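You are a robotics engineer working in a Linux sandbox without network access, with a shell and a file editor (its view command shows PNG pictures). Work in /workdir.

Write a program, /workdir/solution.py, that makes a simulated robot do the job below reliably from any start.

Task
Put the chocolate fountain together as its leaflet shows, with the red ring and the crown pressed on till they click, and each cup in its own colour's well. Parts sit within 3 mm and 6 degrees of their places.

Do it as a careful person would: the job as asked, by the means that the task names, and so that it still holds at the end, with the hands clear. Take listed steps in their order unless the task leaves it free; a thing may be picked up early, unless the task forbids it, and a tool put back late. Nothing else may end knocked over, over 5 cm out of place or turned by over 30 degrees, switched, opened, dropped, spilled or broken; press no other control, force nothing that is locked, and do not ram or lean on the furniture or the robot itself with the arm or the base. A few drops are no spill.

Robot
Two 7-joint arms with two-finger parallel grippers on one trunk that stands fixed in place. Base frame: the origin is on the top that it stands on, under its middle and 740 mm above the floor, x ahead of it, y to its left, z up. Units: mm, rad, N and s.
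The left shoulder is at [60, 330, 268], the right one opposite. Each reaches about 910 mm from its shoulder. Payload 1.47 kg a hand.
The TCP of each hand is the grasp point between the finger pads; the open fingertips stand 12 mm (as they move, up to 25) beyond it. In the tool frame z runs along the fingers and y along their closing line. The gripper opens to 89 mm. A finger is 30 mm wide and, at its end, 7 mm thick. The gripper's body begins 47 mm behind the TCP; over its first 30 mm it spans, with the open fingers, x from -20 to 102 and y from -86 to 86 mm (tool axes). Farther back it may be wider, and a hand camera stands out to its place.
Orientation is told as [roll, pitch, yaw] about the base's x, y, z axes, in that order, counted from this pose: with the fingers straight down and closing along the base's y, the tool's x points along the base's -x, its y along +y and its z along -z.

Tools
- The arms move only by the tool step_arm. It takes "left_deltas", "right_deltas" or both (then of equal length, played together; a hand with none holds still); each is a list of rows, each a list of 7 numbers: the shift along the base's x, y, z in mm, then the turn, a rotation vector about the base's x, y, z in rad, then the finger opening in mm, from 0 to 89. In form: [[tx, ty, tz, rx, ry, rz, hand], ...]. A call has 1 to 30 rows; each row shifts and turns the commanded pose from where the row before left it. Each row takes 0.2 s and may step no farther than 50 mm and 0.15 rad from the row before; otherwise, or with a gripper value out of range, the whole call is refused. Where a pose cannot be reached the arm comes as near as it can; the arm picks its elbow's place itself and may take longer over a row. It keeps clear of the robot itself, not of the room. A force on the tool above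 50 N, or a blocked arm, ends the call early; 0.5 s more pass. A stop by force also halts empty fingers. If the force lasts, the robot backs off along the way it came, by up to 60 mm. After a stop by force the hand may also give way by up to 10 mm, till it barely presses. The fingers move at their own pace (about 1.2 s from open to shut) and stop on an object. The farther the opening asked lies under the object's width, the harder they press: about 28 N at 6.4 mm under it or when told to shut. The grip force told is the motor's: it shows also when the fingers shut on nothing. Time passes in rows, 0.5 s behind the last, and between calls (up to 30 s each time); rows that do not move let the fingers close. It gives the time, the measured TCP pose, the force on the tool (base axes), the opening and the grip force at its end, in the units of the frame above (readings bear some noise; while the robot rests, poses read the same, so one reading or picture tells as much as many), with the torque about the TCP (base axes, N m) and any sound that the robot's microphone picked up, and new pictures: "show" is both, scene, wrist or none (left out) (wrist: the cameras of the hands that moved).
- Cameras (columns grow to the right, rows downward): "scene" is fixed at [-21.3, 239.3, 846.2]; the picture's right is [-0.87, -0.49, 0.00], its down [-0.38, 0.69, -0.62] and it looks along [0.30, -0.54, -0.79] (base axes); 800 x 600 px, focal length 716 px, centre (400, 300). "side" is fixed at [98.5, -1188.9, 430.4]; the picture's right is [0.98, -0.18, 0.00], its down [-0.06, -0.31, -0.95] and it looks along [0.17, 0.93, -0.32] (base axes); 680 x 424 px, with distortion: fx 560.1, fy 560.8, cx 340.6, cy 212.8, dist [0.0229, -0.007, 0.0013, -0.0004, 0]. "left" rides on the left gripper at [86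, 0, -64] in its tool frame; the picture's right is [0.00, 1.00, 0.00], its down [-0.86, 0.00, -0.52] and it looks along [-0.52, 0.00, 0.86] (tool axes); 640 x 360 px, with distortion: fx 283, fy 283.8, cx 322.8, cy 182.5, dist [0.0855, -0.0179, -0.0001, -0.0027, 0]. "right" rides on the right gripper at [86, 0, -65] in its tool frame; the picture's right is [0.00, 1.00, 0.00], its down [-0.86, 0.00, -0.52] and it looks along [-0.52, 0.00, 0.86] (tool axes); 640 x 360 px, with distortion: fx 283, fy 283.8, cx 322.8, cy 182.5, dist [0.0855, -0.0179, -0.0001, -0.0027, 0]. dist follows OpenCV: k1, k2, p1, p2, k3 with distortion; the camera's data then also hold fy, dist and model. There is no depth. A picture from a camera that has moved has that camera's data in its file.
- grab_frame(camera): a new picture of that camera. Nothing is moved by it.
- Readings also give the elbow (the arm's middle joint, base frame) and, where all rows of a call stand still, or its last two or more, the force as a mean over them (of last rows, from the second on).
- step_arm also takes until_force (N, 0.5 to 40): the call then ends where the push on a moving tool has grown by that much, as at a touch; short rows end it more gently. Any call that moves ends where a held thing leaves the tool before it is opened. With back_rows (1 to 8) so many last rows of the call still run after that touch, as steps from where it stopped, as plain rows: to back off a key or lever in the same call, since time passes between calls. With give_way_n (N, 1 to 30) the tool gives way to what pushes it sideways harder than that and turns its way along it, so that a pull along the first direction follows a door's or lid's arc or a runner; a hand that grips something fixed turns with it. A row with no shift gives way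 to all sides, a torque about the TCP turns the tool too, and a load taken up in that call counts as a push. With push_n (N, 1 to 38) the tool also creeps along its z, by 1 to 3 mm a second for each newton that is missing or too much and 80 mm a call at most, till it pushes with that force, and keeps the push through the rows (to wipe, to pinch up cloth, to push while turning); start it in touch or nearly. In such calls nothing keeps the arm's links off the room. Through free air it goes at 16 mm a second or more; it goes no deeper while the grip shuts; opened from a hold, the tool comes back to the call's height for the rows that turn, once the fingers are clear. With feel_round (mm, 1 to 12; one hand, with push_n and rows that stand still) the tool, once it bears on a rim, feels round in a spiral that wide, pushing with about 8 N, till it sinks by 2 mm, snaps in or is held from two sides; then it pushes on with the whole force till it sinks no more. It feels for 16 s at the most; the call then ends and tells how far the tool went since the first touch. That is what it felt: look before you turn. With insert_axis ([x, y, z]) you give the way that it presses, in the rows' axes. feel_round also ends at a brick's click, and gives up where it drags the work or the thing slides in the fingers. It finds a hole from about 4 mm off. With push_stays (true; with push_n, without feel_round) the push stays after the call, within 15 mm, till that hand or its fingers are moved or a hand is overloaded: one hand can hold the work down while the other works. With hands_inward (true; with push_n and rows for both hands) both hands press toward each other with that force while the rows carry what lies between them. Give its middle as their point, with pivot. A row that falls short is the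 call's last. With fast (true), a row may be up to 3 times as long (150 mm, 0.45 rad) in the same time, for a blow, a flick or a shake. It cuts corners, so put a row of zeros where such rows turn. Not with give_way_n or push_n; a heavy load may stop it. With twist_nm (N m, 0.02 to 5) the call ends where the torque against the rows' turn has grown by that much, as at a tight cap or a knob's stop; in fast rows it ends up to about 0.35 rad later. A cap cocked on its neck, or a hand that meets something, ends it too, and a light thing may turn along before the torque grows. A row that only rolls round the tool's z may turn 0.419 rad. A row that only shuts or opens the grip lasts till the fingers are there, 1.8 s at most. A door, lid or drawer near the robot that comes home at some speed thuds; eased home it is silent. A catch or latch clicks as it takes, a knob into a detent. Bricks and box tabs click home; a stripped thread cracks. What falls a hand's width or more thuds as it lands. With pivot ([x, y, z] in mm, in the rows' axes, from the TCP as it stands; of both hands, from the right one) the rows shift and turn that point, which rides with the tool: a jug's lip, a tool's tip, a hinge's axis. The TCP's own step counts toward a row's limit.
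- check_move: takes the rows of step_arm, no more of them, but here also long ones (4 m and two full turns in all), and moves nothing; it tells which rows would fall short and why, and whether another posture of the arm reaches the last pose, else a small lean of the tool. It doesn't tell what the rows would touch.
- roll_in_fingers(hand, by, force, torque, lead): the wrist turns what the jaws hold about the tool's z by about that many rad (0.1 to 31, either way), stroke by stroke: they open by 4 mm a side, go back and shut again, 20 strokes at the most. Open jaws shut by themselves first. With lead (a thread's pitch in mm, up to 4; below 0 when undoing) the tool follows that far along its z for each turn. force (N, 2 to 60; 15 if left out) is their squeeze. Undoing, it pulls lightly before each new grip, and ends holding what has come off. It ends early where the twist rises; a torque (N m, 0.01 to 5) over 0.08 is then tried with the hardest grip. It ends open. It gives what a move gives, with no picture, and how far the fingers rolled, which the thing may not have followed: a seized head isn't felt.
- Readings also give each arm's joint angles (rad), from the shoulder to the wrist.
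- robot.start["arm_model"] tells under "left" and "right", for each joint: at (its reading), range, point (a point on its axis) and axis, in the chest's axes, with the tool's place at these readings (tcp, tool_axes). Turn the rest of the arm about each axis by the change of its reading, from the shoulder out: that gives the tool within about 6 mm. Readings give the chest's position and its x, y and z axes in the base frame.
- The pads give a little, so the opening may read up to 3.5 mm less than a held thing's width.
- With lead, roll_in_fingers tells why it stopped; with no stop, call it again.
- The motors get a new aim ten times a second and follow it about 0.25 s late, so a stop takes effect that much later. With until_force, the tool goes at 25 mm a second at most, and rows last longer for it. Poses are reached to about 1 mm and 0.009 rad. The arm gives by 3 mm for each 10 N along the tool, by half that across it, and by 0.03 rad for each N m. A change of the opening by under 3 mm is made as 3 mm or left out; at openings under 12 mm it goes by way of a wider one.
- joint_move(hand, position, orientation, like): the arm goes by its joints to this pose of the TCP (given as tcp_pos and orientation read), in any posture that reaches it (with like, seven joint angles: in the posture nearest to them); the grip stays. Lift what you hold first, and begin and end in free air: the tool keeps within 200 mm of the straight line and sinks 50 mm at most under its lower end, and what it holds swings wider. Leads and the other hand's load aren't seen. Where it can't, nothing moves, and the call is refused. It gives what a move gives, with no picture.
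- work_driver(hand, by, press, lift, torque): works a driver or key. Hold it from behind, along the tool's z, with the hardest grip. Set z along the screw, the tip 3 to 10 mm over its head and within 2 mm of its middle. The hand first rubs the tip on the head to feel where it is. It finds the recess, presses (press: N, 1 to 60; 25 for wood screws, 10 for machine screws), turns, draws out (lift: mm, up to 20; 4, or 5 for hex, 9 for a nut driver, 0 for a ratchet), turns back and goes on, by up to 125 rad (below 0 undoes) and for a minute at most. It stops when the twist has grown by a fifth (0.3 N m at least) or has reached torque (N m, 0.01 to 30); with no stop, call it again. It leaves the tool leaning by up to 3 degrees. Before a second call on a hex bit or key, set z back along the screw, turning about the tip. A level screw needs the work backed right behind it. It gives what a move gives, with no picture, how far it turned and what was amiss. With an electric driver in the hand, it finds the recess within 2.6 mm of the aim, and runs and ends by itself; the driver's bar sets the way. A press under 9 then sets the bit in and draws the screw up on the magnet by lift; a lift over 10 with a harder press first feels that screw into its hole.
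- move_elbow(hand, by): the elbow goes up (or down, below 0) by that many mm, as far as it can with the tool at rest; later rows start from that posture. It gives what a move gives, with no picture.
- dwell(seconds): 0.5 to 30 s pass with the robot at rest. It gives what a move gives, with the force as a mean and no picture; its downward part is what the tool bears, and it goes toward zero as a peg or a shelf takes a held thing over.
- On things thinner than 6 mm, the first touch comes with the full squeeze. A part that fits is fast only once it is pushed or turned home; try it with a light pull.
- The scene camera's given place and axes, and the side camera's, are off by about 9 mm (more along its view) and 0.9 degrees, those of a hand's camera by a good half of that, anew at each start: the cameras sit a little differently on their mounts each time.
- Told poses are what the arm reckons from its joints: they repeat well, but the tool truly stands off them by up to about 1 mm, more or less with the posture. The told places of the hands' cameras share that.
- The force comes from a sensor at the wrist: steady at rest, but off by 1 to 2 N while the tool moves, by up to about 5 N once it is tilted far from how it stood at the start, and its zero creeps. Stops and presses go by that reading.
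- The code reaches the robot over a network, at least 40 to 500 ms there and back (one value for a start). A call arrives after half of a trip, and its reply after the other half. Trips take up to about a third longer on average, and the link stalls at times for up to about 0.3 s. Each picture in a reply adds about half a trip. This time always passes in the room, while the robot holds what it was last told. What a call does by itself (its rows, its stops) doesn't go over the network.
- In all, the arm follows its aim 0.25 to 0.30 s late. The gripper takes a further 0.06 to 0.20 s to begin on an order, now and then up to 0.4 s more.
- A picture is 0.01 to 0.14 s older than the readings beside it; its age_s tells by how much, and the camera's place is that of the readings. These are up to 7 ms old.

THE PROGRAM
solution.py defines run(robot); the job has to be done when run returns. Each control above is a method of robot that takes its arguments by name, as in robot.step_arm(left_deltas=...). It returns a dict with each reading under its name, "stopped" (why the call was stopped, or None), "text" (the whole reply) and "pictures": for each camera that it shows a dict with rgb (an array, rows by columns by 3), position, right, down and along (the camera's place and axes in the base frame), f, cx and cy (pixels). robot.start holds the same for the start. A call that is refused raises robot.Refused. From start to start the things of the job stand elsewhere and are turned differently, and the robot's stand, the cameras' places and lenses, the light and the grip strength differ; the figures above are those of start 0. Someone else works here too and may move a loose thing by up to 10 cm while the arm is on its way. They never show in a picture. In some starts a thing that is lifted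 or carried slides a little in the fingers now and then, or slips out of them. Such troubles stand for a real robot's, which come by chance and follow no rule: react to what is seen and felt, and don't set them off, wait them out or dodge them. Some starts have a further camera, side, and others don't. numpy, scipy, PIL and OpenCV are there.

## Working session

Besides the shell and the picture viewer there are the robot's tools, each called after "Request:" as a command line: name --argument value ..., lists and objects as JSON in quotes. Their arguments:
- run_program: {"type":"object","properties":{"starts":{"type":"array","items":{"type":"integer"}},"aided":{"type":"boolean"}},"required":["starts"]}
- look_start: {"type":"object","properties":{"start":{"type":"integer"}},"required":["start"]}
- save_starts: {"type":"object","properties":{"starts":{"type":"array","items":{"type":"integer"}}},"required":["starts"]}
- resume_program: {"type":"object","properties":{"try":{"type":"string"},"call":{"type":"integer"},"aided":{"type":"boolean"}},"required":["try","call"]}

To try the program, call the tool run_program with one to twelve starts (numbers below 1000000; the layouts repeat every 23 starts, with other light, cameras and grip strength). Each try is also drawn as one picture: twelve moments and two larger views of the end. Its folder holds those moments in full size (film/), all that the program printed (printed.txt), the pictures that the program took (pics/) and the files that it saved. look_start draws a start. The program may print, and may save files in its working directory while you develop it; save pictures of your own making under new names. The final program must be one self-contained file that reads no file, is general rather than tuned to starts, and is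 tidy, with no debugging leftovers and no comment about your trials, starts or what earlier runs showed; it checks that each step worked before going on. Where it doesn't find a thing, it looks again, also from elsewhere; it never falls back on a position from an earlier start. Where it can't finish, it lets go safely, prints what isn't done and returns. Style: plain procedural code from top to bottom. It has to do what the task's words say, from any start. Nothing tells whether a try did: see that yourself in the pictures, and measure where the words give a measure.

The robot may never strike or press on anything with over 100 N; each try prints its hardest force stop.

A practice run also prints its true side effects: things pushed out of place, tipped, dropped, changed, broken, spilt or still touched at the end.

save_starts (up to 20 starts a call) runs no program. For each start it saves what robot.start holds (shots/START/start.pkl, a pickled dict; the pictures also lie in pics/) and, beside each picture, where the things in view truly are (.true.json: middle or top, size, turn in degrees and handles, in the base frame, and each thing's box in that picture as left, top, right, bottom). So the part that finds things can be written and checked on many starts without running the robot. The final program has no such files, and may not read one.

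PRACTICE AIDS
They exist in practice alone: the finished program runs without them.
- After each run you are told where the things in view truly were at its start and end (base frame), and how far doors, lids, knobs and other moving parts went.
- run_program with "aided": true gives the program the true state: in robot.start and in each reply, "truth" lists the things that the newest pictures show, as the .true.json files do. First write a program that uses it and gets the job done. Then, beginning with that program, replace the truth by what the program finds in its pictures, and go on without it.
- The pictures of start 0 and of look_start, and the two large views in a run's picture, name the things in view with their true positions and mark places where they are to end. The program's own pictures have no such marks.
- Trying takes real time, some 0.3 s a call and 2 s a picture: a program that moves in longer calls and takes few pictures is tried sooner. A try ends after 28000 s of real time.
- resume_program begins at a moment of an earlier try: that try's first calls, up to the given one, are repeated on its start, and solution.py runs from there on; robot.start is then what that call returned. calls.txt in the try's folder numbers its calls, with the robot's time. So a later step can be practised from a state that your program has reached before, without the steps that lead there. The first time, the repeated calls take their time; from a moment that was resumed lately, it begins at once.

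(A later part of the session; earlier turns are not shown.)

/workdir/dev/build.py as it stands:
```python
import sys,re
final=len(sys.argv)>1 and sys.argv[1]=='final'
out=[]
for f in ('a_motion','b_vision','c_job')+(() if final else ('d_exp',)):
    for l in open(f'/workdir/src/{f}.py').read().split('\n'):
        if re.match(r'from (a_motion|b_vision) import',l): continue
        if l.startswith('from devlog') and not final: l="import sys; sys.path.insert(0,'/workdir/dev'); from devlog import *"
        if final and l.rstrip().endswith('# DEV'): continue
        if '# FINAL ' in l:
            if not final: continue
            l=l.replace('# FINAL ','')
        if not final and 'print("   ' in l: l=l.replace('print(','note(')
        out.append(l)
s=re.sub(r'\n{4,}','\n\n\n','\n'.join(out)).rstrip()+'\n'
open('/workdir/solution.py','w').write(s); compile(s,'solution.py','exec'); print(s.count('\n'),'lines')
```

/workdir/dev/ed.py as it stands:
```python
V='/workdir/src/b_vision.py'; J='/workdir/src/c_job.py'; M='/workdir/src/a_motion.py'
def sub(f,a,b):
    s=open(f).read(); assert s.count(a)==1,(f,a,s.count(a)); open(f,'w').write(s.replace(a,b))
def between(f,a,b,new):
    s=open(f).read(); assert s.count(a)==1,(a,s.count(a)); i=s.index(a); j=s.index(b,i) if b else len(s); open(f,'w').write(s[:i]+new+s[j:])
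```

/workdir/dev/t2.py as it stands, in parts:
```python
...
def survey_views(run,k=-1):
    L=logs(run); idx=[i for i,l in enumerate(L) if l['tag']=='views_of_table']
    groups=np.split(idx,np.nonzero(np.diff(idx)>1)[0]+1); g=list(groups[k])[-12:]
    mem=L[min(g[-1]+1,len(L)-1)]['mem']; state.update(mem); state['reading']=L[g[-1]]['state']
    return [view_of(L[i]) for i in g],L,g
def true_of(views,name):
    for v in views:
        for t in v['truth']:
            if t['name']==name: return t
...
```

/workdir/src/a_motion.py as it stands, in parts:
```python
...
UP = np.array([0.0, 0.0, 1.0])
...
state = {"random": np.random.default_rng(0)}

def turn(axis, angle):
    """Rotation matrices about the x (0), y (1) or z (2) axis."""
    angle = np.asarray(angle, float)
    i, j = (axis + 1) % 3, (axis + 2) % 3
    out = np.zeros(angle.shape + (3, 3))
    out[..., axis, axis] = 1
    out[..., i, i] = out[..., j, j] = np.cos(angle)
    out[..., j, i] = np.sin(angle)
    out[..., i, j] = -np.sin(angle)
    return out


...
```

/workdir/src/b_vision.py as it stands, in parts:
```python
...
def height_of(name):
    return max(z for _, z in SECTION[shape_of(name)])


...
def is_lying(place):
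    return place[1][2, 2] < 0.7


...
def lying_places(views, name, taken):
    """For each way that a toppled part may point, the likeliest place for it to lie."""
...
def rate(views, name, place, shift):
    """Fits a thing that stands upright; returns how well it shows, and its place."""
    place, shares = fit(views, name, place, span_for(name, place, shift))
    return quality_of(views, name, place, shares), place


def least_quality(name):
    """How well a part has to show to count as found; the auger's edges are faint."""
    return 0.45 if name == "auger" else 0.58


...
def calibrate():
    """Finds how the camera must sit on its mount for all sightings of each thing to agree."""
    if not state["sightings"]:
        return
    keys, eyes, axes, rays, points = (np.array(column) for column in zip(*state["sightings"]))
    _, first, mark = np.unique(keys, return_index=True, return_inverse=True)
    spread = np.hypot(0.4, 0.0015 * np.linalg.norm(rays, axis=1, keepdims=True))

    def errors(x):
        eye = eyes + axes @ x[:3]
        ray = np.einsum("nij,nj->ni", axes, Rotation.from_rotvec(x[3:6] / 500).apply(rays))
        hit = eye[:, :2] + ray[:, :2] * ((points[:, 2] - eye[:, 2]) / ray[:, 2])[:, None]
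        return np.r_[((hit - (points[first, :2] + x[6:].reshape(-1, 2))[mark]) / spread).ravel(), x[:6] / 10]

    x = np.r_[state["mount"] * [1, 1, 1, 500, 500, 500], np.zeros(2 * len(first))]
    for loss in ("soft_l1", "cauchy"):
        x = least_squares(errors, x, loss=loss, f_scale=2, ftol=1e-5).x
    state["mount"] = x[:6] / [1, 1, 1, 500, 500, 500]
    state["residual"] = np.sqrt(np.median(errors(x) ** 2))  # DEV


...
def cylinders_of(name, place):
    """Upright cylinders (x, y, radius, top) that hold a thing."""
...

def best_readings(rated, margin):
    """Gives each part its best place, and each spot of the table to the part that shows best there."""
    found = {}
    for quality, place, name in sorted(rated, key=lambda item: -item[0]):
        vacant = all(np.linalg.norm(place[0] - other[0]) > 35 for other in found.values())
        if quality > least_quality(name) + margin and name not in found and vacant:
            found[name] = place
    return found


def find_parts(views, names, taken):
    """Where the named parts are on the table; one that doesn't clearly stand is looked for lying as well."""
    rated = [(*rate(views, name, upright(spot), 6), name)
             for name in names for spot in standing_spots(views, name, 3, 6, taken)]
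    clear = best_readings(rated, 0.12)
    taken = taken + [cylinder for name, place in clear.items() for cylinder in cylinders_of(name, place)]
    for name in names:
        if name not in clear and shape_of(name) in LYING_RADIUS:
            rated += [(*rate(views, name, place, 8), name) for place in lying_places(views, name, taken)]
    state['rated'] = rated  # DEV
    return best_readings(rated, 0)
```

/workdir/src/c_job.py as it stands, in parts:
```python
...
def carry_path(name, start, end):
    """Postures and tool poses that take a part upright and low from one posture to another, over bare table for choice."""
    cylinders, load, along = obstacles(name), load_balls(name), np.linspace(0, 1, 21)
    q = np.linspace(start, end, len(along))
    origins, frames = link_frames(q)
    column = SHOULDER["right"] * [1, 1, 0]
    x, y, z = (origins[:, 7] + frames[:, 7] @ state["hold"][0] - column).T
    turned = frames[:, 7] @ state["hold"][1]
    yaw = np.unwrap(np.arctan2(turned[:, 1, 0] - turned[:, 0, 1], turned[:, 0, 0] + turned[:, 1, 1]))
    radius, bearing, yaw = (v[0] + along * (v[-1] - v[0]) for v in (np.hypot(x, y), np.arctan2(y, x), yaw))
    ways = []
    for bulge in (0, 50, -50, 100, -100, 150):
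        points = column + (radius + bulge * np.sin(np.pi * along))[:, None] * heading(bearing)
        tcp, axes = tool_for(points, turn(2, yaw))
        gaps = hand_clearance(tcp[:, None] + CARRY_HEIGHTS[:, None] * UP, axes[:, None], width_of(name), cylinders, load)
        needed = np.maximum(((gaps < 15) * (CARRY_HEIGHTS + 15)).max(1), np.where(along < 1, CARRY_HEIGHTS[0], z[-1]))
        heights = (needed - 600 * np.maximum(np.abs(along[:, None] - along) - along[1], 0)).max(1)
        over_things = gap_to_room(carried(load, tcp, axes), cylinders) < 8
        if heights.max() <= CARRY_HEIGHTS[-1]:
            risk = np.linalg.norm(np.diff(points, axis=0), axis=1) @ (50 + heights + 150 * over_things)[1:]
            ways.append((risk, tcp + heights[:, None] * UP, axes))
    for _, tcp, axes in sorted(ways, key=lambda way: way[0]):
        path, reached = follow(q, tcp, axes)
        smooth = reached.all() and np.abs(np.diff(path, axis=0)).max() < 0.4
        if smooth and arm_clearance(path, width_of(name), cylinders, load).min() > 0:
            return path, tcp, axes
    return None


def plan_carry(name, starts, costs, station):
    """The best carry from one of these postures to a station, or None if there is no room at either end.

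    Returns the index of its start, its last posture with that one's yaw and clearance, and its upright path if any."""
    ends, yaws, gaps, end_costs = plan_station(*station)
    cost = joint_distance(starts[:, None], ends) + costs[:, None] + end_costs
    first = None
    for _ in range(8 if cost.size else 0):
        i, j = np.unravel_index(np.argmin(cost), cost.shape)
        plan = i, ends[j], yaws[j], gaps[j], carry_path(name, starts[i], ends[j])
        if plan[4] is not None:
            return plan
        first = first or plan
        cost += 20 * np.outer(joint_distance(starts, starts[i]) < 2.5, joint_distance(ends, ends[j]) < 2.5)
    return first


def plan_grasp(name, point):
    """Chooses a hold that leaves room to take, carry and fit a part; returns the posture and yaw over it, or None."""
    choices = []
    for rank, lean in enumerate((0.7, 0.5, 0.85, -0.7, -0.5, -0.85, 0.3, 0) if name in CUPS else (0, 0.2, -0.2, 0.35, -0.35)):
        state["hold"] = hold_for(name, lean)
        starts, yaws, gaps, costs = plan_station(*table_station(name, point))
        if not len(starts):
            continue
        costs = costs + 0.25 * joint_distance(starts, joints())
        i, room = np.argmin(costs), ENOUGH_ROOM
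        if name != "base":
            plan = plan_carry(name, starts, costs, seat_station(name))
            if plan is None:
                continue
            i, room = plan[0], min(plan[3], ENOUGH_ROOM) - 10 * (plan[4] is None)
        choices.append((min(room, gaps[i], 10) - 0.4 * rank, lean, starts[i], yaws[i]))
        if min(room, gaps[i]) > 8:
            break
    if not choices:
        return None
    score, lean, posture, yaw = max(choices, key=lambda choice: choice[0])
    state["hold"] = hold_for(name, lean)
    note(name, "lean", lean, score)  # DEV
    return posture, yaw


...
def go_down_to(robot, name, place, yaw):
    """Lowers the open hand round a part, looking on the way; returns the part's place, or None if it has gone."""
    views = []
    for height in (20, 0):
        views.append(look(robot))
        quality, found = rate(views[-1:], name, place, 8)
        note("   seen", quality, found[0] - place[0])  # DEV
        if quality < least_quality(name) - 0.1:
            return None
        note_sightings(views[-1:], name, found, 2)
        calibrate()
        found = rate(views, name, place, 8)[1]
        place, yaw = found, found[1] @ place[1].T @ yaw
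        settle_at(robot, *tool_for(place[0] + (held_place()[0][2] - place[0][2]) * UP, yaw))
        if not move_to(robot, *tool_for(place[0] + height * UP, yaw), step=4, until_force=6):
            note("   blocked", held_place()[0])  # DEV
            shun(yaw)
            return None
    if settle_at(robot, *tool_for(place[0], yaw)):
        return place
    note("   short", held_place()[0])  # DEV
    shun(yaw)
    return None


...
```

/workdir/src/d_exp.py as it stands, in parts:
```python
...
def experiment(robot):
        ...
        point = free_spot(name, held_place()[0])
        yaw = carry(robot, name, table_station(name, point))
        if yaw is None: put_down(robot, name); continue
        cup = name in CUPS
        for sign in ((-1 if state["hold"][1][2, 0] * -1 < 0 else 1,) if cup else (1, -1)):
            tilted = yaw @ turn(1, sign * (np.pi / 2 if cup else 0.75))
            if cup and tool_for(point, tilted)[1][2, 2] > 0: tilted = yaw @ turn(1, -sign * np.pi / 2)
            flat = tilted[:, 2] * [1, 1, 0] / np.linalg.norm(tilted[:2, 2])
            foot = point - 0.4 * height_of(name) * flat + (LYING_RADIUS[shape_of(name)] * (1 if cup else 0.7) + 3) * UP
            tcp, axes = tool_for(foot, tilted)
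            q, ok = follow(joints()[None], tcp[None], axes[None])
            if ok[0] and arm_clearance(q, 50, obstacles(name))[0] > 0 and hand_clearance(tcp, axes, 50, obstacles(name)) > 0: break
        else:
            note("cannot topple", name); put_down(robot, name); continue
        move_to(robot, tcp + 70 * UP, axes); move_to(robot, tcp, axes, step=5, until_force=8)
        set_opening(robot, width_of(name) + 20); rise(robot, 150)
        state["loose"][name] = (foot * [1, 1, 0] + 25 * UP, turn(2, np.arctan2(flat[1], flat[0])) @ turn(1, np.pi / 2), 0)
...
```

```bash
cd /workdir/dev; python3 - <<'E'
from ed import *
sub(V,'''def least_quality(name):
    """How well a part has to show to count as found; the auger's edges are faint."""
    return 0.45 if name == "auger" else 0.58
''','''def least_quality(name, place):
    """How well a part has to show to count as found; the auger and toppled parts show fewer edges."""
    return 0.45 if name == "auger" or is_lying(place) else 0.58
''')
sub(V,'least_quality(name) + margin','least_quality(name, place) + margin')
sub(J,'least_quality(name) - 0.1','least_quality(name, place) - 0.1')
sub(V,'''def best_readings(''','''def find_lying(views, name, taken):
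    """Rates a toppled part at its likeliest place; its ends tell which way it points and how far along it lies."""
    _, (foot, axes, _) = max((rate(views, name, place, 8) for place in lying_places(views, name, taken)), key=first)
    half, reverse = height_of(name) / 2, turn(2, np.pi) @ axes
    middles = foot + (half + np.arange(-30, 31, 10))[:, None] * axes[:, 2]
    return max((rate(views, name, (middle - half * way[:, 2], way, 0.0), 6)
                for middle in middles for way in (axes, reverse)), key=first)


def best_readings(''')
sub(V,'''            rated += [(*rate(views, name, place, 8), name) for place in lying_places(views, name, taken)]
''','''            rated.append((*find_lying(views, name, taken), name))
''')
sub(V,'sorted(rated, key=lambda item: -item[0])','sorted(rated, key=first, reverse=True)')
sub(M,'''def turn(axis, angle):''','''def first(items):
    return items[0]


def turn(axis, angle):''')
s=open(V).read()
s=s.replace('_, first, mark = np.unique','_, leading, mark = np.unique').replace('points[first, :2]','points[leading, :2]').replace('2 * len(first)','2 * len(leading)'); open(V,'w').write(s)
s=open(J).read()
s=s.replace('key=lambda way: way[0]','key=first').replace('key=lambda choice: choice[0]','key=first').replace('    first = None\n','    fallback = None\n').replace('first = first or plan','fallback = fallback or plan').replace('    return first\n','    return fallback\n'); open(J,'w').write(s)
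E
cat > t9.py <<'E'
from t2 import *
for run in ('022_start1000','022_start1001','022_start1002'):
    views,L,g=survey_views(run); n=sys.argv[1]; t=true_of(views,'fountain '+n)
    taken=cylinders_of('base',state['base'])+[(60,-330,60,0)]+[c for m,p in state['loose'].items() if m!=n for c in cylinders_of(m,p)]
    t0=time.process_time(); q,p=find_lying(views,n,taken)
    print(n,t['centre'],t['yaw']+90,t['tilt'],'found %.2f'%q,(p[0]+height_of(n)/2*p[1][:,2]).round(),np.degrees(np.arctan2(p[1][1,2],p[1][0,2])).round(),np.degrees(np.arccos(p[1][2,2])).round(),'cpu %.0f'%(time.process_time()-t0))
E
(python3 t9.py auger > /tmp/o0 & python3 t9.py tower > /tmp/o1; wait); cat /tmp/o0 /tmp/o1; grep -n "first" ../src/*.py | cut -c1-130
```

```text
auger [330.0, -520.0, 12.0] -15.0 91 found 0.55 [ 331. -522.   13.] -15.0 90.0 cpu 28
auger [264.0, -599.0, 13.0] -14.0 90 found 0.55 [ 266. -600.   13.] -13.0 90.0 cpu 27
auger [451.0, -595.0, 13.0] 115.0 91 found 0.76 [ 453. -594.   13.] -67.0 90.0 cpu 25
tower [73.0, -608.0, 25.0] 163.0 96 found 0.60 [  72. -610.   24.] 167.0 94.0 cpu 21
tower [295.0, -538.0, 24.0] 216.0 96 found 0.57 [ 298. -538.   26.] -146.0 94.0 cpu 24
tower [311.0, -588.0, 24.0] 40.0 96 found 0.71 [ 312. -587.   26.] -121.0 94.0 cpu 20
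../src/a_motion.py:38:def first(items):
../src/b_vision.py:461:    _, (foot, axes, _) = max((rate(views, name, place, 8) for place in lying_places(views, name, taken)), k
../src/b_vision.py:465:                for middle in middles for way in (axes, reverse)), key=first)
../src/b_vision.py:471:    for quality, place, name in sorted(rated, key=first, reverse=True):
../src/c_job.py:254:    for _, tcp, axes in sorted(ways, key=first):
../src/c_job.py:299:    score, lean, posture, yaw = max(choices, key=first)
../src/c_job.py:318:    score, state["hold"], posture, yaw = max(choices, key=first)
../src/c_job.py:644:    """The cups, those first whose wells leave the hand least room."""
```

```bash
cd /workdir/dev; python3 - <<'E'
from ed import *
sub('/workdir/src/d_exp.py','(1 if cup else 0.7) + 3) * UP','(1.5 if cup else 0.7) + 3) * UP')
E
cat > n.py <<'E'
import sys,re,glob
for d in sorted(glob.glob('/workdir/runs/'+sys.argv[1]+'*')):
    out=[]; cur=''; ns=0
    for l in open(d+'/notes.txt'):
        w=re.sub(r'[\[\]]',' ',l).split()
        if len(w)<3 or not w[0].lstrip('-').isdigit(): continue
        k=w[2]; f=lambda i: float(w[i]); t=' '.join(w[2:]).replace('; the commanded pose is now the measured one','').replace(' (right hand)','')
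        if 'lean' in w[3:6]:
            n=w[2]; 
            if n==cur or f(-1)<1.5 or 'lying' in w: out.append(f'\n  {w[0]} '+t)
            cur=n; low=0; continue
        if l[8:17]==' '*9 or k in('study','stand','slid'): continue
        if k=='survey':
            ns+=1
            if ns>1: out.append(f'survey{w[3]}')
            continue
        if k=='seen' and f(3)>=0.5: continue
        if k=='held' and f(3)>=0.5 and max(abs(f(4)),abs(f(5)))<2.6 and abs(f(6))<(4.6 if cur in('pink','teal','yellow') else 2.6) and abs(f(7))<0.09: continue
        if k=='fountain' and f(3)>=0.6 and max(abs(f(4)),abs(f(5)))<1.6: continue
        if k=='seated' and f(3)>=0.5 and abs(f(6))<3.5: continue
        if k=='carried':
            if w[3:5]==['True','True']: continue
            t=re.sub(r'\(\d.*\d\)','',t)
        if k=='lowered':
            low+=1
            if low<=(4 if cur=='auger' else 2): continue
        if k=='pressed': continue
        if k=='play' and 12<f(3)<26: continue
        if k=='end': t='end %ss'%w[1]
        if k in('landed','refused'): t=t[:14]
        out.append(f'{w[0]}:{cur[:3]} '+t[:90])
    L=open(d+'/notes.txt').read()
    print(d.split('/')[-1],'snaps',len(re.findall(r'pressed .*snap',L)),' | '.join(out)[:int(sys.argv[2]) if len(sys.argv)>2 else 1300])
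E
python3 build.py
```

```text
1578 lines
```

Request:
run_program --starts '[70,71,72,73,74,76,77,79,88,1003,1004,1005]' --aided true

```text
start 70: the program ran to its end; ended at 972 s after 557 calls; force stops 0; side effects: none; picture: runs/023_start70/film.png
truly, at the start (base frame, mm): fountain base middle [258.0, -75.0, 44.0], turned -176.0 degrees; fountain bowl middle [92.0, 149.0, 14.0], turned -100.0 degrees; fountain auger middle [368.0, -330.0, 61.0], turned -73.0 degrees; fountain tower middle [454.0, -269.0, 68.0], turned -15.0 degrees; large fountain tier middle [237.0, -283.0, 14.0], turned 55.0 degrees; medium fountain tier middle [434.0, 120.0, 14.0], turned -38.0 degrees; small fountain tier middle [432.0, -24.0, 14.0], turned -118.0 degrees; topping cup middle [449.0, -345.0, 17.0], turned 127.0 degrees; topping cup middle [493.0, -181.0, 17.0], turned -114.0 degrees; topping cup middle [407.0, -191.0, 17.0], turned -2.0 degrees; sealing ring middle [555.0, 141.0, 5.0], turned 100.0 degrees; fountain crown middle [455.0, -115.0, 12.0], turned -90.0 degrees; spinner crank middle [764.0, 50.0, 288.0], turned to 0.0 degrees (shut 0.0, open 360.0); fountain leaflet middle [637.0, -171.0, 133.0], turned -91.0 degrees; feeder flower middle [406.0, 312.0, 5.0], turned -39.0 degrees; lid middle [770.0, 230.0, 354.0], turned 170.0 degrees
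truly, at the end (base frame, mm): fountain base middle [258.0, -75.0, 44.0], turned -176.0 degrees; fountain bowl middle [260.0, -101.0, 64.0], turned 176.0 degrees; fountain auger middle [259.0, -102.0, 137.0], turned 4.0 degrees; fountain tower middle [260.0, -101.0, 122.0], turned 16.0 degrees; large fountain tier middle [260.0, -101.0, 108.0], turned 96.0 degrees; medium fountain tier middle [260.0, -100.0, 138.0], turned -17.0 degrees; small fountain tier middle [261.0, -100.0, 166.0], turned -136.0 degrees; topping cup middle [316.0, -25.0, 27.0], turned -164.0 degrees; topping cup middle [254.0, -7.0, 27.0], turned -105.0 degrees; topping cup middle [195.0, -33.0, 27.0], turned 18.0 degrees; sealing ring middle [260.0, -102.0, 71.0], turned 139.0 degrees; fountain crown middle [260.0, -101.0, 194.0], turned -53.0 degrees; fountain leaflet middle [637.0, -171.0, 133.0], turned -91.0 degrees; perch ring middle [280.0, 380.0, 12.0], turned -90.0 degrees; feeder flower middle [405.0, 433.0, 5.0], turned -73.0 degrees; feeder flower middle [406.0, 312.0, 5.0], turned -39.0 degrees
truly, parts that move: spinner crank turns from 0 (shut) to 360 (open) degrees: 0 at the start, 0 to 0 on the way, 0 at the end

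start 71: the program ran to its end; ended at 878 s after 583 calls; force stops 0; side effects: none; picture: runs/023_start71/film.png
truly, at the start (base frame, mm): fountain base middle [298.0, -270.0, 44.0], turned -90.0 degrees; fountain bowl middle [186.0, -100.0, 14.0], turned -93.0 degrees; fountain auger middle [287.0, -575.0, 61.0], turned -104.0 degrees; fountain tower middle [461.0, -321.0, 68.0], turned -81.0 degrees; large fountain tier middle [182.0, -438.0, 14.0], turned 9.0 degrees; medium fountain tier middle [448.0, 11.0, 14.0], turned 11.0 degrees; small fountain tier middle [368.0, -103.0, 14.0], turned 101.0 degrees; topping cup middle [478.0, -421.0, 17.0], turned -6.0 degrees; topping cup middle [480.0, -526.0, 17.0], turned -101.0 degrees; topping cup middle [357.0, -390.0, 17.0], turned -89.0 degrees; sealing ring middle [306.0, -9.0, 5.0], turned -81.0 degrees; fountain crown middle [351.0, -460.0, 12.0], turned 7.0 degrees; fountain leaflet middle [634.0, -380.0, 133.0], turned -90.0 degrees; feeder flower middle [406.0, 112.0, 5.0], turned -39.0 degrees; bee guard middle [462.0, 120.0, 7.0], turned -90.0 degrees; feeder flower middle [405.0, 172.0, 5.0], turned -56.0 degrees
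truly, at the end (base frame, mm): fountain base middle [298.0, -270.0, 44.0], turned -90.0 degrees; fountain bowl middle [325.0, -270.0, 64.0], turned -143.0 degrees; fountain auger middle [325.0, -270.0, 137.0], turned -32.0 degrees; fountain tower middle [325.0, -269.0, 122.0], turned -72.0 degrees; large fountain tier middle [326.0, -269.0, 108.0], turned 39.0 degrees; medium fountain tier middle [326.0, -269.0, 138.0], turned 11.0 degrees; small fountain tier middle [326.0, -269.0, 166.0], turned 43.0 degrees; topping cup middle [254.0, -209.0, 27.0], turned 5.0 degrees; topping cup middle [231.0, -269.0, 27.0], turned -42.0 degrees; topping cup middle [254.0, -330.0, 27.0], turned -60.0 degrees; sealing ring middle [325.0, -270.0, 71.0], turned -127.0 degrees; fountain crown middle [325.0, -269.0, 194.0], turned 46.0 degrees; feeder basin middle [295.0, 350.0, 12.0], turned -90.0 degrees; ant moat middle [400.0, 455.0, 11.0], turned -90.0 degrees; feeder flower middle [406.0, 112.0, 5.0], turned -39.0 degrees; feeder flower middle [405.0, 294.0, 5.0], turned -90.0 degrees
truly, parts that move: spinner crank turns from 0 (shut) to 360 (open) degrees: 0 at the start, 0 to 0 on the way, 0 at the end

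start 72: the program ran to its end; ended at 929 s after 619 calls; force stops 0; side effects: none; picture: runs/023_start72/film.png
truly, at the start (base frame, mm): fountain base middle [231.0, -309.0, 44.0], turned -98.0 degrees; fountain bowl middle [182.0, -90.0, 14.0], turned -152.0 degrees; fountain auger middle [352.0, -549.0, 61.0], turned -109.0 degrees; fountain tower middle [232.0, -617.0, 68.0], turned -94.0 degrees; large fountain tier middle [134.0, -503.0, 14.0], turned -65.0 degrees; medium fountain tier middle [345.0, -146.0, 14.0], turned 3.0 degrees; small fountain tier middle [395.0, -260.0, 14.0], turned -92.0 degrees; topping cup middle [420.0, -573.0, 17.0], turned 148.0 degrees; topping cup middle [318.0, -460.0, 17.0], turned -90.0 degrees; topping cup middle [503.0, -140.0, 17.0], turned -81.0 degrees; sealing ring middle [359.0, -6.0, 5.0], turned 81.0 degrees; fountain crown middle [405.0, -381.0, 12.0], turned 51.0 degrees; salad oil bottle middle [720.0, -20.0, 259.0], turned 170.0 degrees; bee guard middle [412.0, 70.0, 7.0], turned -90.0 degrees; lid middle [720.0, -20.0, 354.0], turned 170.0 degrees; feeder flower middle [356.0, 62.0, 5.0], turned -39.0 degrees
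truly, at the end (base frame, mm): fountain base middle [269.0, -327.0, 44.0], turned -109.0 degrees; fountain bowl middle [295.0, -336.0, 64.0], turned 135.0 degrees; fountain auger middle [294.0, -336.0, 137.0], turned -50.0 degrees; fountain tower middle [294.0, -336.0, 122.0], turned -53.0 degrees; large fountain tier middle [294.0, -336.0, 108.0], turned -16.0 degrees; medium fountain tier middle [295.0, -335.0, 138.0], turned -17.0 degrees; small fountain tier middle [294.0, -335.0, 166.0], turned -112.0 degrees; topping cup middle [246.0, -256.0, 27.0], turned 166.0 degrees; topping cup middle [205.0, -306.0, 27.0], turned 42.0 degrees; topping cup middle [207.0, -370.0, 27.0], turned 60.0 degrees; sealing ring middle [294.0, -336.0, 71.0], turned 72.0 degrees; fountain crown middle [294.0, -336.0, 194.0], turned 73.0 degrees; ant moat middle [350.0, 405.0, 11.0], turned -90.0 degrees; fountain leaflet middle [566.0, -415.0, 133.0], turned -89.0 degrees; feeder flower middle [356.0, 62.0, 5.0], turned -39.0 degrees; feeder basin middle [245.0, 300.0, 12.0], turned -90.0 degrees
truly, parts that move: spinner crank turns from 0 (shut) to 360 (open) degrees: 0 at the start, 0 to 0 on the way, 0 at the end

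start 73: the program ran to its end; ended at 891 s after 577 calls; force stops 0; side effects: none; picture: runs/023_start73/film.png
truly, at the start (base frame, mm): fountain base middle [248.0, -320.0, 44.0], turned -90.0 degrees; fountain bowl middle [170.0, -91.0, 14.0], turned -68.0 degrees; fountain auger middle [345.0, -581.0, 61.0], turned -97.0 degrees; fountain tower middle [411.0, -573.0, 68.0], turned -79.0 degrees; large fountain tier middle [69.0, -467.0, 14.0], turned -116.0 degrees; medium fountain tier middle [346.0, -112.0, 14.0], turned -14.0 degrees; small fountain tier middle [400.0, -276.0, 14.0], turned 109.0 degrees; topping cup middle [250.0, -604.0, 17.0], turned 28.0 degrees; topping cup middle [393.0, -392.0, 17.0], turned -44.0 degrees; topping cup middle [199.0, -456.0, 17.0], turned -2.0 degrees; sealing ring middle [364.0, -16.0, 5.0], turned 119.0 degrees; fountain crown middle [448.0, -80.0, 12.0], turned 54.0 degrees; salad oil bottle middle [720.0, -20.0, 259.0], turned 170.0 degrees; bee guard middle [412.0, 70.0, 7.0], turned -90.0 degrees; feeder flower middle [356.0, 62.0, 5.0], turned -39.0 degrees; spinner crank middle [714.0, -200.0, 288.0], turned to 0.0 degrees (shut 0.0, open 360.0)
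truly, at the end (base frame, mm): fountain base middle [270.0, -337.0, 44.0], turned -111.0 degrees; fountain bowl middle [296.0, -346.0, 64.0], turned -158.0 degrees; fountain auger middle [295.0, -346.0, 137.0], turned -51.0 degrees; fountain tower middle [296.0, -347.0, 122.0], turned -65.0 degrees; large fountain tier middle [296.0, -347.0, 108.0], turned -44.0 degrees; medium fountain tier middle [295.0, -346.0, 138.0], turned -65.0 degrees; small fountain tier middle [295.0, -347.0, 166.0], turned 112.0 degrees; topping cup middle [249.0, -264.0, 27.0], turned 70.0 degrees; topping cup middle [207.0, -313.0, 27.0], turned 116.0 degrees; topping cup middle [207.0, -377.0, 27.0], turned 17.0 degrees; sealing ring middle [295.0, -346.0, 71.0], turned 120.0 degrees; fountain crown middle [296.0, -347.0, 194.0], turned 6.0 degrees; ant moat middle [350.0, 405.0, 11.0], turned -90.0 degrees; feeder flower middle [356.0, 62.0, 5.0], turned -39.0 degrees; fountain leaflet middle [582.0, -411.0, 133.0], turned -88.0 degrees; feeder basin middle [245.0, 300.0, 12.0], turned -90.0 degrees
truly, parts that move: spinner crank turns from 0 (shut) to 360 (open) degrees: 0 at the start, 0 to 0 on the way, 0 at the end

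start 74: the program ran to its end; ended at 1133 s after 702 calls; force stops 0; side effects: none; picture: runs/023_start74/film.png
truly, at the start (base frame, mm): fountain base middle [270.0, -272.0, 44.0], turned -85.0 degrees; fountain bowl middle [243.0, -89.0, 14.0], turned -88.0 degrees; fountain auger middle [336.0, -558.0, 61.0], turned -70.0 degrees; fountain tower middle [350.0, -439.0, 68.0], turned -4.0 degrees; large fountain tier middle [221.0, -505.0, 14.0], turned -133.0 degrees; medium fountain tier middle [538.0, -54.0, 14.0], turned 110.0 degrees; small fountain tier middle [469.0, -181.0, 14.0], turned 158.0 degrees; topping cup middle [447.0, -553.0, 17.0], turned 16.0 degrees; topping cup middle [406.0, -368.0, 17.0], turned 176.0 degrees; topping cup middle [376.0, -105.0, 17.0], turned -6.0 degrees; sealing ring middle [404.0, 41.0, 5.0], turned 30.0 degrees; fountain crown middle [446.0, -304.0, 12.0], turned 0.0 degrees; fountain leaflet middle [634.0, -380.0, 133.0], turned -90.0 degrees; lid middle [770.0, 30.0, 354.0], turned 170.0 degrees; salad oil bottle middle [770.0, 30.0, 259.0], turned 170.0 degrees; spinner crank middle [764.0, -150.0, 288.0], turned to 0.0 degrees (shut 0.0, open 360.0)
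truly, at the end (base frame, mm): fountain base middle [270.0, -272.0, 44.0], turned -85.0 degrees; fountain bowl middle [297.0, -270.0, 64.0], turned -168.0 degrees; fountain auger middle [297.0, -269.0, 137.0], turned 35.0 degrees; fountain tower middle [297.0, -269.0, 122.0], turned 25.0 degrees; large fountain tier middle [298.0, -269.0, 108.0], turned -84.0 degrees; medium fountain tier middle [297.0, -269.0, 138.0], turned 110.0 degrees; small fountain tier middle [297.0, -269.0, 166.0], turned 147.0 degrees; topping cup middle [221.0, -215.0, 27.0], turned 86.0 degrees; topping cup middle [204.0, -277.0, 27.0], turned -74.0 degrees; topping cup middle [231.0, -336.0, 27.0], turned -66.0 degrees; sealing ring middle [297.0, -269.0, 72.0], turned 37.0 degrees; fountain crown middle [297.0, -269.0, 194.0], turned 19.0 degrees; feeder basin middle [295.0, 350.0, 12.0], turned -90.0 degrees; ant moat middle [400.0, 455.0, 11.0], turned -90.0 degrees; feeder flower middle [405.0, 294.0, 5.0], turned -90.0 degrees; feeder flower middle [406.0, 112.0, 5.0], turned -39.0 degrees
truly, parts that move: spinner crank turns from 0 (shut) to 360 (open) degrees: 0 at the start, 0 to 0 on the way, 0 at the end

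start 76: the program ran to its end; ended at 1089 s after 682 calls; force stops 0; side effects: none; picture: runs/023_start76/film.png
truly, at the start (base frame, mm): fountain base middle [211.0, -314.0, 44.0], turned -178.0 degrees; fountain bowl middle [195.0, -26.0, 14.0], turned 52.0 degrees; fountain auger middle [386.0, -522.0, 61.0], turned -76.0 degrees; fountain tower middle [372.0, -445.0, 68.0], turned 35.0 degrees; large fountain tier middle [260.0, -488.0, 14.0], turned -88.0 degrees; medium fountain tier middle [362.0, -103.0, 14.0], turned -88.0 degrees; small fountain tier middle [356.0, -266.0, 14.0], turned 12.0 degrees; topping cup middle [464.0, -396.0, 17.0], turned 83.0 degrees; topping cup middle [488.0, -578.0, 17.0], turned -25.0 degrees; topping cup middle [449.0, -498.0, 17.0], turned 168.0 degrees; sealing ring middle [566.0, -101.0, 5.0], turned -151.0 degrees; fountain crown middle [471.0, -314.0, 12.0], turned -89.0 degrees; feeder flower middle [406.0, 112.0, 5.0], turned -39.0 degrees; bee guard middle [462.0, 120.0, 7.0], turned -90.0 degrees; spinner crank middle [764.0, -150.0, 288.0], turned to 0.0 degrees (shut 0.0, open 360.0); feeder flower middle [405.0, 172.0, 5.0], turned -56.0 degrees
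truly, at the end (base frame, mm): fountain base middle [231.0, -256.0, 44.0], turned -177.0 degrees; fountain bowl middle [232.0, -284.0, 64.0], turned 51.0 degrees; fountain auger middle [232.0, -284.0, 137.0], turned 3.0 degrees; fountain tower middle [232.0, -284.0, 122.0], turned 25.0 degrees; large fountain tier middle [233.0, -283.0, 108.0], turned -37.0 degrees; medium fountain tier middle [233.0, -283.0, 138.0], turned -58.0 degrees; small fountain tier middle [232.0, -284.0, 166.0], turned 48.0 degrees; topping cup middle [290.0, -209.0, 27.0], turned 154.0 degrees; topping cup middle [228.0, -189.0, 27.0], turned -23.0 degrees; topping cup middle [169.0, -214.0, 27.0], turned -152.0 degrees; sealing ring middle [232.0, -283.0, 71.0], turned -167.0 degrees; fountain crown middle [232.0, -284.0, 194.0], turned -83.0 degrees; feeder basin middle [295.0, 350.0, 12.0], turned -90.0 degrees; feeder flower middle [406.0, 112.0, 5.0], turned -39.0 degrees; ant moat middle [400.0, 455.0, 11.0], turned -90.0 degrees; fountain leaflet middle [634.0, -380.0, 133.0], turned -90.0 degrees
truly, parts that move: spinner crank turns from 0 (shut) to 360 (open) degrees: 0 at the start, 0 to 0 on the way, 0 at the end

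start 77: the program ran to its end; ended at 1089 s after 570 calls; force stops 0; side effects: none; picture: runs/023_start77/film.png
truly, at the start (base frame, mm): fountain base middle [235.0, -316.0, 44.0], turned -92.0 degrees; fountain bowl middle [191.0, -45.0, 14.0], turned -177.0 degrees; fountain auger middle [395.0, -586.0, 61.0], turned -97.0 degrees; fountain tower middle [317.0, -531.0, 68.0], turned -5.0 degrees; large fountain tier middle [64.0, -532.0, 14.0], turned -169.0 degrees; medium fountain tier middle [366.0, -158.0, 14.0], turned -73.0 degrees; small fountain tier middle [416.0, -273.0, 14.0], turned -92.0 degrees; topping cup middle [201.0, -528.0, 17.0], turned -35.0 degrees; topping cup middle [420.0, -509.0, 17.0], turned 52.0 degrees; topping cup middle [318.0, -458.0, 17.0], turned -84.0 degrees; sealing ring middle [231.0, -170.0, 5.0], turned -175.0 degrees; fountain crown middle [373.0, -360.0, 12.0], turned -99.0 degrees; salad oil bottle middle [720.0, -20.0, 259.0], turned 170.0 degrees; bee guard middle [412.0, 70.0, 7.0], turned -90.0 degrees; lid middle [720.0, -20.0, 354.0], turned 170.0 degrees; feeder flower middle [356.0, 62.0, 5.0], turned -39.0 degrees
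truly, at the end (base frame, mm): fountain base middle [267.0, -295.0, 44.0], turned -67.0 degrees; fountain bowl middle [292.0, -284.0, 64.0], turned 135.0 degrees; fountain auger middle [292.0, -285.0, 137.0], turned -67.0 degrees; fountain tower middle [292.0, -285.0, 122.0], turned 1.0 degrees; large fountain tier middle [292.0, -286.0, 108.0], turned -89.0 degrees; medium fountain tier middle [291.0, -285.0, 138.0], turned -66.0 degrees; small fountain tier middle [292.0, -285.0, 166.0], turned -112.0 degrees; topping cup middle [202.0, -257.0, 27.0], turned 111.0 degrees; topping cup middle [206.0, -321.0, 27.0], turned 118.0 degrees; topping cup middle [249.0, -368.0, 27.0], turned -59.0 degrees; sealing ring middle [292.0, -285.0, 71.0], turned 150.0 degrees; fountain crown middle [292.0, -285.0, 194.0], turned -70.0 degrees; fountain leaflet middle [584.0, -430.0, 133.0], turned -90.0 degrees; feeder basin middle [245.0, 300.0, 12.0], turned -90.0 degrees; feeder leaflet middle [584.0, 410.0, 133.0], turned -90.0 degrees; bee guard middle [412.0, 235.0, 7.0], turned -90.0 degrees
truly, parts that move: spinner crank turns from 0 (shut) to 360 (open) degrees: 0 at the start, 0 to 0 on the way, 0 at the end

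start 79: the program ran to its end; ended at 960 s after 592 calls; force stops 0; side effects: none; picture: runs/023_start79/film.png
truly, at the start (base frame, mm): fountain base middle [223.0, -287.0, 44.0], turned -87.0 degrees; fountain bowl middle [235.0, -91.0, 14.0], turned 87.0 degrees; fountain auger middle [310.0, -528.0, 61.0], turned -82.0 degrees; fountain tower middle [391.0, -549.0, 68.0], turned -168.0 degrees; large fountain tier middle [189.0, -558.0, 14.0], turned 134.0 degrees; medium fountain tier middle [364.0, -115.0, 14.0], turned -89.0 degrees; small fountain tier middle [409.0, -253.0, 14.0], turned 90.0 degrees; topping cup middle [82.0, -422.0, 17.0], turned 8.0 degrees; topping cup middle [412.0, -472.0, 17.0], turned 63.0 degrees; topping cup middle [265.0, -414.0, 17.0], turned -85.0 degrees; sealing ring middle [511.0, -124.0, 5.0], turned -115.0 degrees; fountain crown middle [400.0, -372.0, 12.0], turned -158.0 degrees; bee guard middle [412.0, 70.0, 7.0], turned -90.0 degrees; feeder flower middle [356.0, 62.0, 5.0], turned -39.0 degrees; lid middle [720.0, -20.0, 354.0], turned 170.0 degrees; salad oil bottle middle [720.0, -20.0, 259.0], turned 170.0 degrees
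truly, at the end (base frame, mm): fountain base middle [267.0, -292.0, 44.0], turned -100.0 degrees; fountain bowl middle [293.0, -297.0, 64.0], turned 87.0 degrees; fountain auger middle [293.0, -297.0, 137.0], turned -39.0 degrees; fountain tower middle [294.0, -297.0, 122.0], turned -129.0 degrees; large fountain tier middle [294.0, -297.0, 108.0], turned -176.0 degrees; medium fountain tier middle [294.0, -297.0, 138.0], turned -89.0 degrees; small fountain tier middle [294.0, -297.0, 166.0], turned 100.0 degrees; topping cup middle [233.0, -225.0, 27.0], turned -171.0 degrees; topping cup middle [200.0, -280.0, 27.0], turned 92.0 degrees; topping cup middle [211.0, -343.0, 27.0], turned -66.0 degrees; sealing ring middle [294.0, -297.0, 71.0], turned -86.0 degrees; fountain crown middle [294.0, -297.0, 194.0], turned -145.0 degrees; feeder flower middle [356.0, 62.0, 5.0], turned -39.0 degrees; bee guard middle [412.0, 70.0, 7.0], turned -90.0 degrees; perch ring middle [230.0, 130.0, 12.0], turned -90.0 degrees; feeder basin middle [245.0, 300.0, 12.0], turned -90.0 degrees
truly, parts that move: spinner crank turns from 0 (shut) to 360 (open) degrees: 0 at the start, 0 to 0 on the way, 0 at the end

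start 88: the program ran to its end; ended at 906 s after 620 calls; force stops 0; side effects: none; picture: runs/023_start88/film.png
truly, at the start (base frame, mm): fountain base middle [248.0, -320.0, 44.0], turned -90.0 degrees; fountain bowl middle [47.0, -176.0, 14.0], turned 41.0 degrees; fountain auger middle [296.0, -534.0, 61.0], turned -106.0 degrees; fountain tower middle [399.0, -544.0, 68.0], turned 108.0 degrees; large fountain tier middle [142.0, -504.0, 14.0], turned 164.0 degrees; medium fountain tier middle [359.0, -167.0, 14.0], turned -1.0 degrees; small fountain tier middle [471.0, -129.0, 14.0], turned 116.0 degrees; topping cup middle [323.0, -611.0, 17.0], turned -163.0 degrees; topping cup middle [301.0, -466.0, 17.0], turned 141.0 degrees; topping cup middle [234.0, -608.0, 17.0], turned 167.0 degrees; sealing ring middle [249.0, -140.0, 5.0], turned 89.0 degrees; fountain crown middle [419.0, -409.0, 12.0], turned -120.0 degrees; salad oil bottle middle [720.0, -20.0, 259.0], turned 170.0 degrees; spinner crank middle [714.0, -200.0, 288.0], turned to 0.0 degrees (shut 0.0, open 360.0); lid middle [720.0, -20.0, 354.0], turned 170.0 degrees; bee guard middle [412.0, 70.0, 7.0], turned -90.0 degrees
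truly, at the end (base frame, mm): fountain base middle [282.0, -315.0, 44.0], turned -90.0 degrees; fountain bowl middle [309.0, -315.0, 64.0], turned -39.0 degrees; fountain auger middle [309.0, -315.0, 137.0], turned -31.0 degrees; fountain tower middle [309.0, -314.0, 122.0], turned 168.0 degrees; large fountain tier middle [310.0, -315.0, 108.0], turned -157.0 degrees; medium fountain tier middle [310.0, -315.0, 138.0], turned -23.0 degrees; small fountain tier middle [309.0, -314.0, 166.0], turned 85.0 degrees; topping cup middle [237.0, -255.0, 27.0], turned -124.0 degrees; topping cup middle [215.0, -315.0, 27.0], turned -153.0 degrees; topping cup middle [237.0, -375.0, 27.0], turned -150.0 degrees; sealing ring middle [309.0, -315.0, 71.0], turned 63.0 degrees; fountain crown middle [309.0, -314.0, 194.0], turned -108.0 degrees; ant moat middle [350.0, 405.0, 11.0], turned -90.0 degrees; feeder flower middle [356.0, 62.0, 5.0], turned -39.0 degrees; feeder basin middle [245.0, 300.0, 12.0], turned -90.0 degrees; feeder leaflet middle [584.0, 410.0, 133.0], turned -90.0 degrees
truly, parts that move: spinner crank turns from 0 (shut) to 360 (open) degrees: 0 at the start, 0 to 0 on the way, 0 at the end

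start 1003: the program ran to its end; ended at 281 s after 159 calls; force stops 0; side effects: fountain tower on the floor; picture: runs/023_start1003/film.png
truly, at the start (base frame, mm): fountain base middle [303.0, -131.0, 44.0], turned -93.0 degrees; fountain bowl middle [184.0, 86.0, 14.0], turned -58.0 degrees; fountain auger middle [369.0, -445.0, 61.0], turned -93.0 degrees; fountain tower middle [458.0, -273.0, 68.0], turned 1.0 degrees; large fountain tier middle [260.0, -377.0, 14.0], turned 56.0 degrees; medium fountain tier middle [433.0, 49.0, 14.0], turned -8.0 degrees; small fountain tier middle [461.0, -86.0, 14.0], turned -117.0 degrees; topping cup middle [477.0, -405.0, 17.0], turned -16.0 degrees; topping cup middle [377.0, -313.0, 17.0], turned 132.0 degrees; topping cup middle [98.0, -143.0, 17.0], turned 53.0 degrees; sealing ring middle [517.0, 152.0, 5.0], turned -40.0 degrees; fountain crown middle [469.0, -187.0, 12.0], turned 92.0 degrees; spinner crank middle [764.0, -50.0, 288.0], turned to 0.0 degrees (shut 0.0, open 360.0); feeder flower middle [406.0, 212.0, 5.0], turned -39.0 degrees; bee guard middle [462.0, 220.0, 7.0], turned -90.0 degrees; fountain leaflet middle [634.0, -280.0, 133.0], turned -90.0 degrees
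truly, at the end (base frame, mm): fountain base middle [303.0, -131.0, 44.0], turned -93.0 degrees; fountain bowl middle [184.0, 86.0, 14.0], turned -58.0 degrees; fountain auger middle [422.0, -397.0, 13.0], turned 56.0 degrees; fountain tower middle [527.0, -558.0, -715.0], turned -93.0 degrees; large fountain tier middle [260.0, -377.0, 14.0], turned 56.0 degrees; medium fountain tier middle [433.0, 49.0, 14.0], turned -8.0 degrees; small fountain tier middle [461.0, -86.0, 14.0], turned -117.0 degrees; topping cup middle [478.0, -405.0, 17.0], turned -16.0 degrees; topping cup middle [390.0, -289.0, 17.0], turned 173.0 degrees; topping cup middle [98.0, -143.0, 17.0], turned 53.0 degrees; sealing ring middle [517.0, 152.0, 5.0], turned -40.0 degrees; fountain crown middle [469.0, -187.0, 12.0], turned 92.0 degrees; feeder basin middle [295.0, 450.0, 12.0], turned -90.0 degrees; feeder flower middle [405.0, 394.0, 5.0], turned -90.0 degrees; perch ring middle [280.0, 280.0, 12.0], turned -90.0 degrees; feeder flower middle [405.0, 333.0, 5.0], turned -73.0 degrees
truly, parts that move: spinner crank turns from 0 (shut) to 360 (open) degrees: 0 at the start, 0 to 0 on the way, 0 at the end
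Not done: bowl, ring, auger, tower, large tier, medium tier, small tier, crown, pink cup, yellow cup, teal cup

start 1004: the program ran to its end; ended at 454 s after 204 calls; force stops 0; side effects: fountain auger on the floor; picture: runs/023_start1004/film.png
truly, at the start (base frame, mm): fountain base middle [241.0, -65.0, 44.0], turned 1.0 degrees; fountain bowl middle [188.0, 118.0, 14.0], turned -95.0 degrees; fountain auger middle [418.0, -247.0, 61.0], turned -93.0 degrees; fountain tower middle [444.0, -325.0, 68.0], turned -117.0 degrees; large fountain tier middle [210.0, -252.0, 14.0], turned -63.0 degrees; medium fountain tier middle [457.0, 116.0, 14.0], turned -114.0 degrees; small fountain tier middle [444.0, -21.0, 14.0], turned -87.0 degrees; topping cup middle [196.0, -358.0, 17.0], turned 89.0 degrees; topping cup middle [378.0, -108.0, 17.0], turned 162.0 degrees; topping cup middle [359.0, -242.0, 17.0], turned -148.0 degrees; sealing ring middle [317.0, 145.0, 5.0], turned -123.0 degrees; fountain crown middle [449.0, -169.0, 12.0], turned 4.0 degrees; spinner crank middle [764.0, 50.0, 288.0], turned to 0.0 degrees (shut 0.0, open 360.0); lid middle [770.0, 230.0, 354.0], turned 170.0 degrees; fountain leaflet middle [630.0, -171.0, 133.0], turned -92.0 degrees; salad oil bottle middle [770.0, 230.0, 259.0], turned 170.0 degrees
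truly, at the end (base frame, mm): fountain base middle [241.0, -65.0, 44.0], turned 1.0 degrees; fountain bowl middle [188.0, 118.0, 14.0], turned -95.0 degrees; fountain auger middle [577.0, -267.0, -728.0], turned -120.0 degrees; fountain tower middle [392.0, -359.0, 68.0], turned 37.0 degrees; large fountain tier middle [210.0, -252.0, 14.0], turned -63.0 degrees; medium fountain tier middle [457.0, 116.0, 14.0], turned -114.0 degrees; small fountain tier middle [444.0, -21.0, 14.0], turned -87.0 degrees; topping cup middle [196.0, -358.0, 17.0], turned 89.0 degrees; topping cup middle [378.0, -108.0, 17.0], turned 162.0 degrees; topping cup middle [361.0, -239.0, 17.0], turned -149.0 degrees; sealing ring middle [317.0, 145.0, 5.0], turned -123.0 degrees; fountain crown middle [449.0, -169.0, 12.0], turned 4.0 degrees; fountain leaflet middle [630.0, -171.0, 133.0], turned -92.0 degrees; perch ring middle [280.0, 380.0, 12.0], turned -90.0 degrees; feeder flower middle [405.0, 433.0, 5.0], turned -73.0 degrees; feeder basin middle [295.0, 550.0, 12.0], turned -90.0 degrees
truly, parts that move: spinner crank turns from 0 (shut) to 360 (open) degrees: 0 at the start, 0 to 0 on the way, 0 at the end
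Not done: bowl, ring, auger, tower, large tier, medium tier, small tier, crown, pink cup, yellow cup, teal cup

start 1005: the program ran to its end; ended at 340 s after 153 calls; force stops 0; side effects: fountain auger on the floor; fountain tower on the floor; picture: runs/023_start1005/film.png
truly, at the start (base frame, mm): fountain base middle [274.0, -262.0, 44.0], turned -93.0 degrees; fountain bowl middle [139.0, -71.0, 14.0], turned -14.0 degrees; fountain auger middle [498.0, -468.0, 61.0], turned -122.0 degrees; fountain tower middle [436.0, -539.0, 68.0], turned -110.0 degrees; large fountain tier middle [185.0, -441.0, 14.0], turned -13.0 degrees; medium fountain tier middle [456.0, -212.0, 14.0], turned -175.0 degrees; small fountain tier middle [550.0, -99.0, 14.0], turned -178.0 degrees; topping cup middle [342.0, -467.0, 17.0], turned 179.0 degrees; topping cup middle [451.0, -385.0, 17.0], turned 113.0 degrees; topping cup middle [308.0, -551.0, 17.0], turned 27.0 degrees; sealing ring middle [324.0, -8.0, 5.0], turned -28.0 degrees; fountain crown middle [443.0, -310.0, 12.0], turned -159.0 degrees; salad oil bottle middle [770.0, 30.0, 259.0], turned 170.0 degrees; lid middle [770.0, 30.0, 354.0], turned 170.0 degrees; spinner crank middle [764.0, -150.0, 288.0], turned to 0.0 degrees (shut 0.0, open 360.0); bee guard middle [462.0, 120.0, 7.0], turned -90.0 degrees
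truly, at the end (base frame, mm): fountain base middle [274.0, -262.0, 44.0], turned -93.0 degrees; fountain bowl middle [139.0, -71.0, 14.0], turned -14.0 degrees; fountain auger middle [362.0, -857.0, -728.0], turned 176.0 degrees; fountain tower middle [-109.0, -653.0, -715.0], turned -97.0 degrees; large fountain tier middle [185.0, -441.0, 14.0], turned -13.0 degrees; medium fountain tier middle [456.0, -212.0, 14.0], turned -175.0 degrees; small fountain tier middle [550.0, -99.0, 14.0], turned -178.0 degrees; topping cup middle [342.0, -465.0, 17.0], turned -174.0 degrees; topping cup middle [451.0, -385.0, 17.0], turned 113.0 degrees; topping cup middle [308.0, -551.0, 17.0], turned 27.0 degrees; sealing ring middle [324.0, -8.0, 5.0], turned -28.0 degrees; fountain crown middle [443.0, -310.0, 12.0], turned -159.0 degrees; feeder basin middle [295.0, 350.0, 12.0], turned -90.0 degrees; ant moat middle [400.0, 455.0, 11.0], turned -90.0 degrees; feeder flower middle [405.0, 294.0, 5.0], turned -90.0 degrees; bee guard middle [462.0, 285.0, 7.0], turned -90.0 degrees
truly, parts that move: spinner crank turns from 0 (shut) to 360 (open) degrees: 0 at the start, 0 to 0 on the way, 0 at the end
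Not done: bowl, ring, auger, tower, large tier, medium tier, small tier, crown, pink cup, yellow cup, teal cup
```

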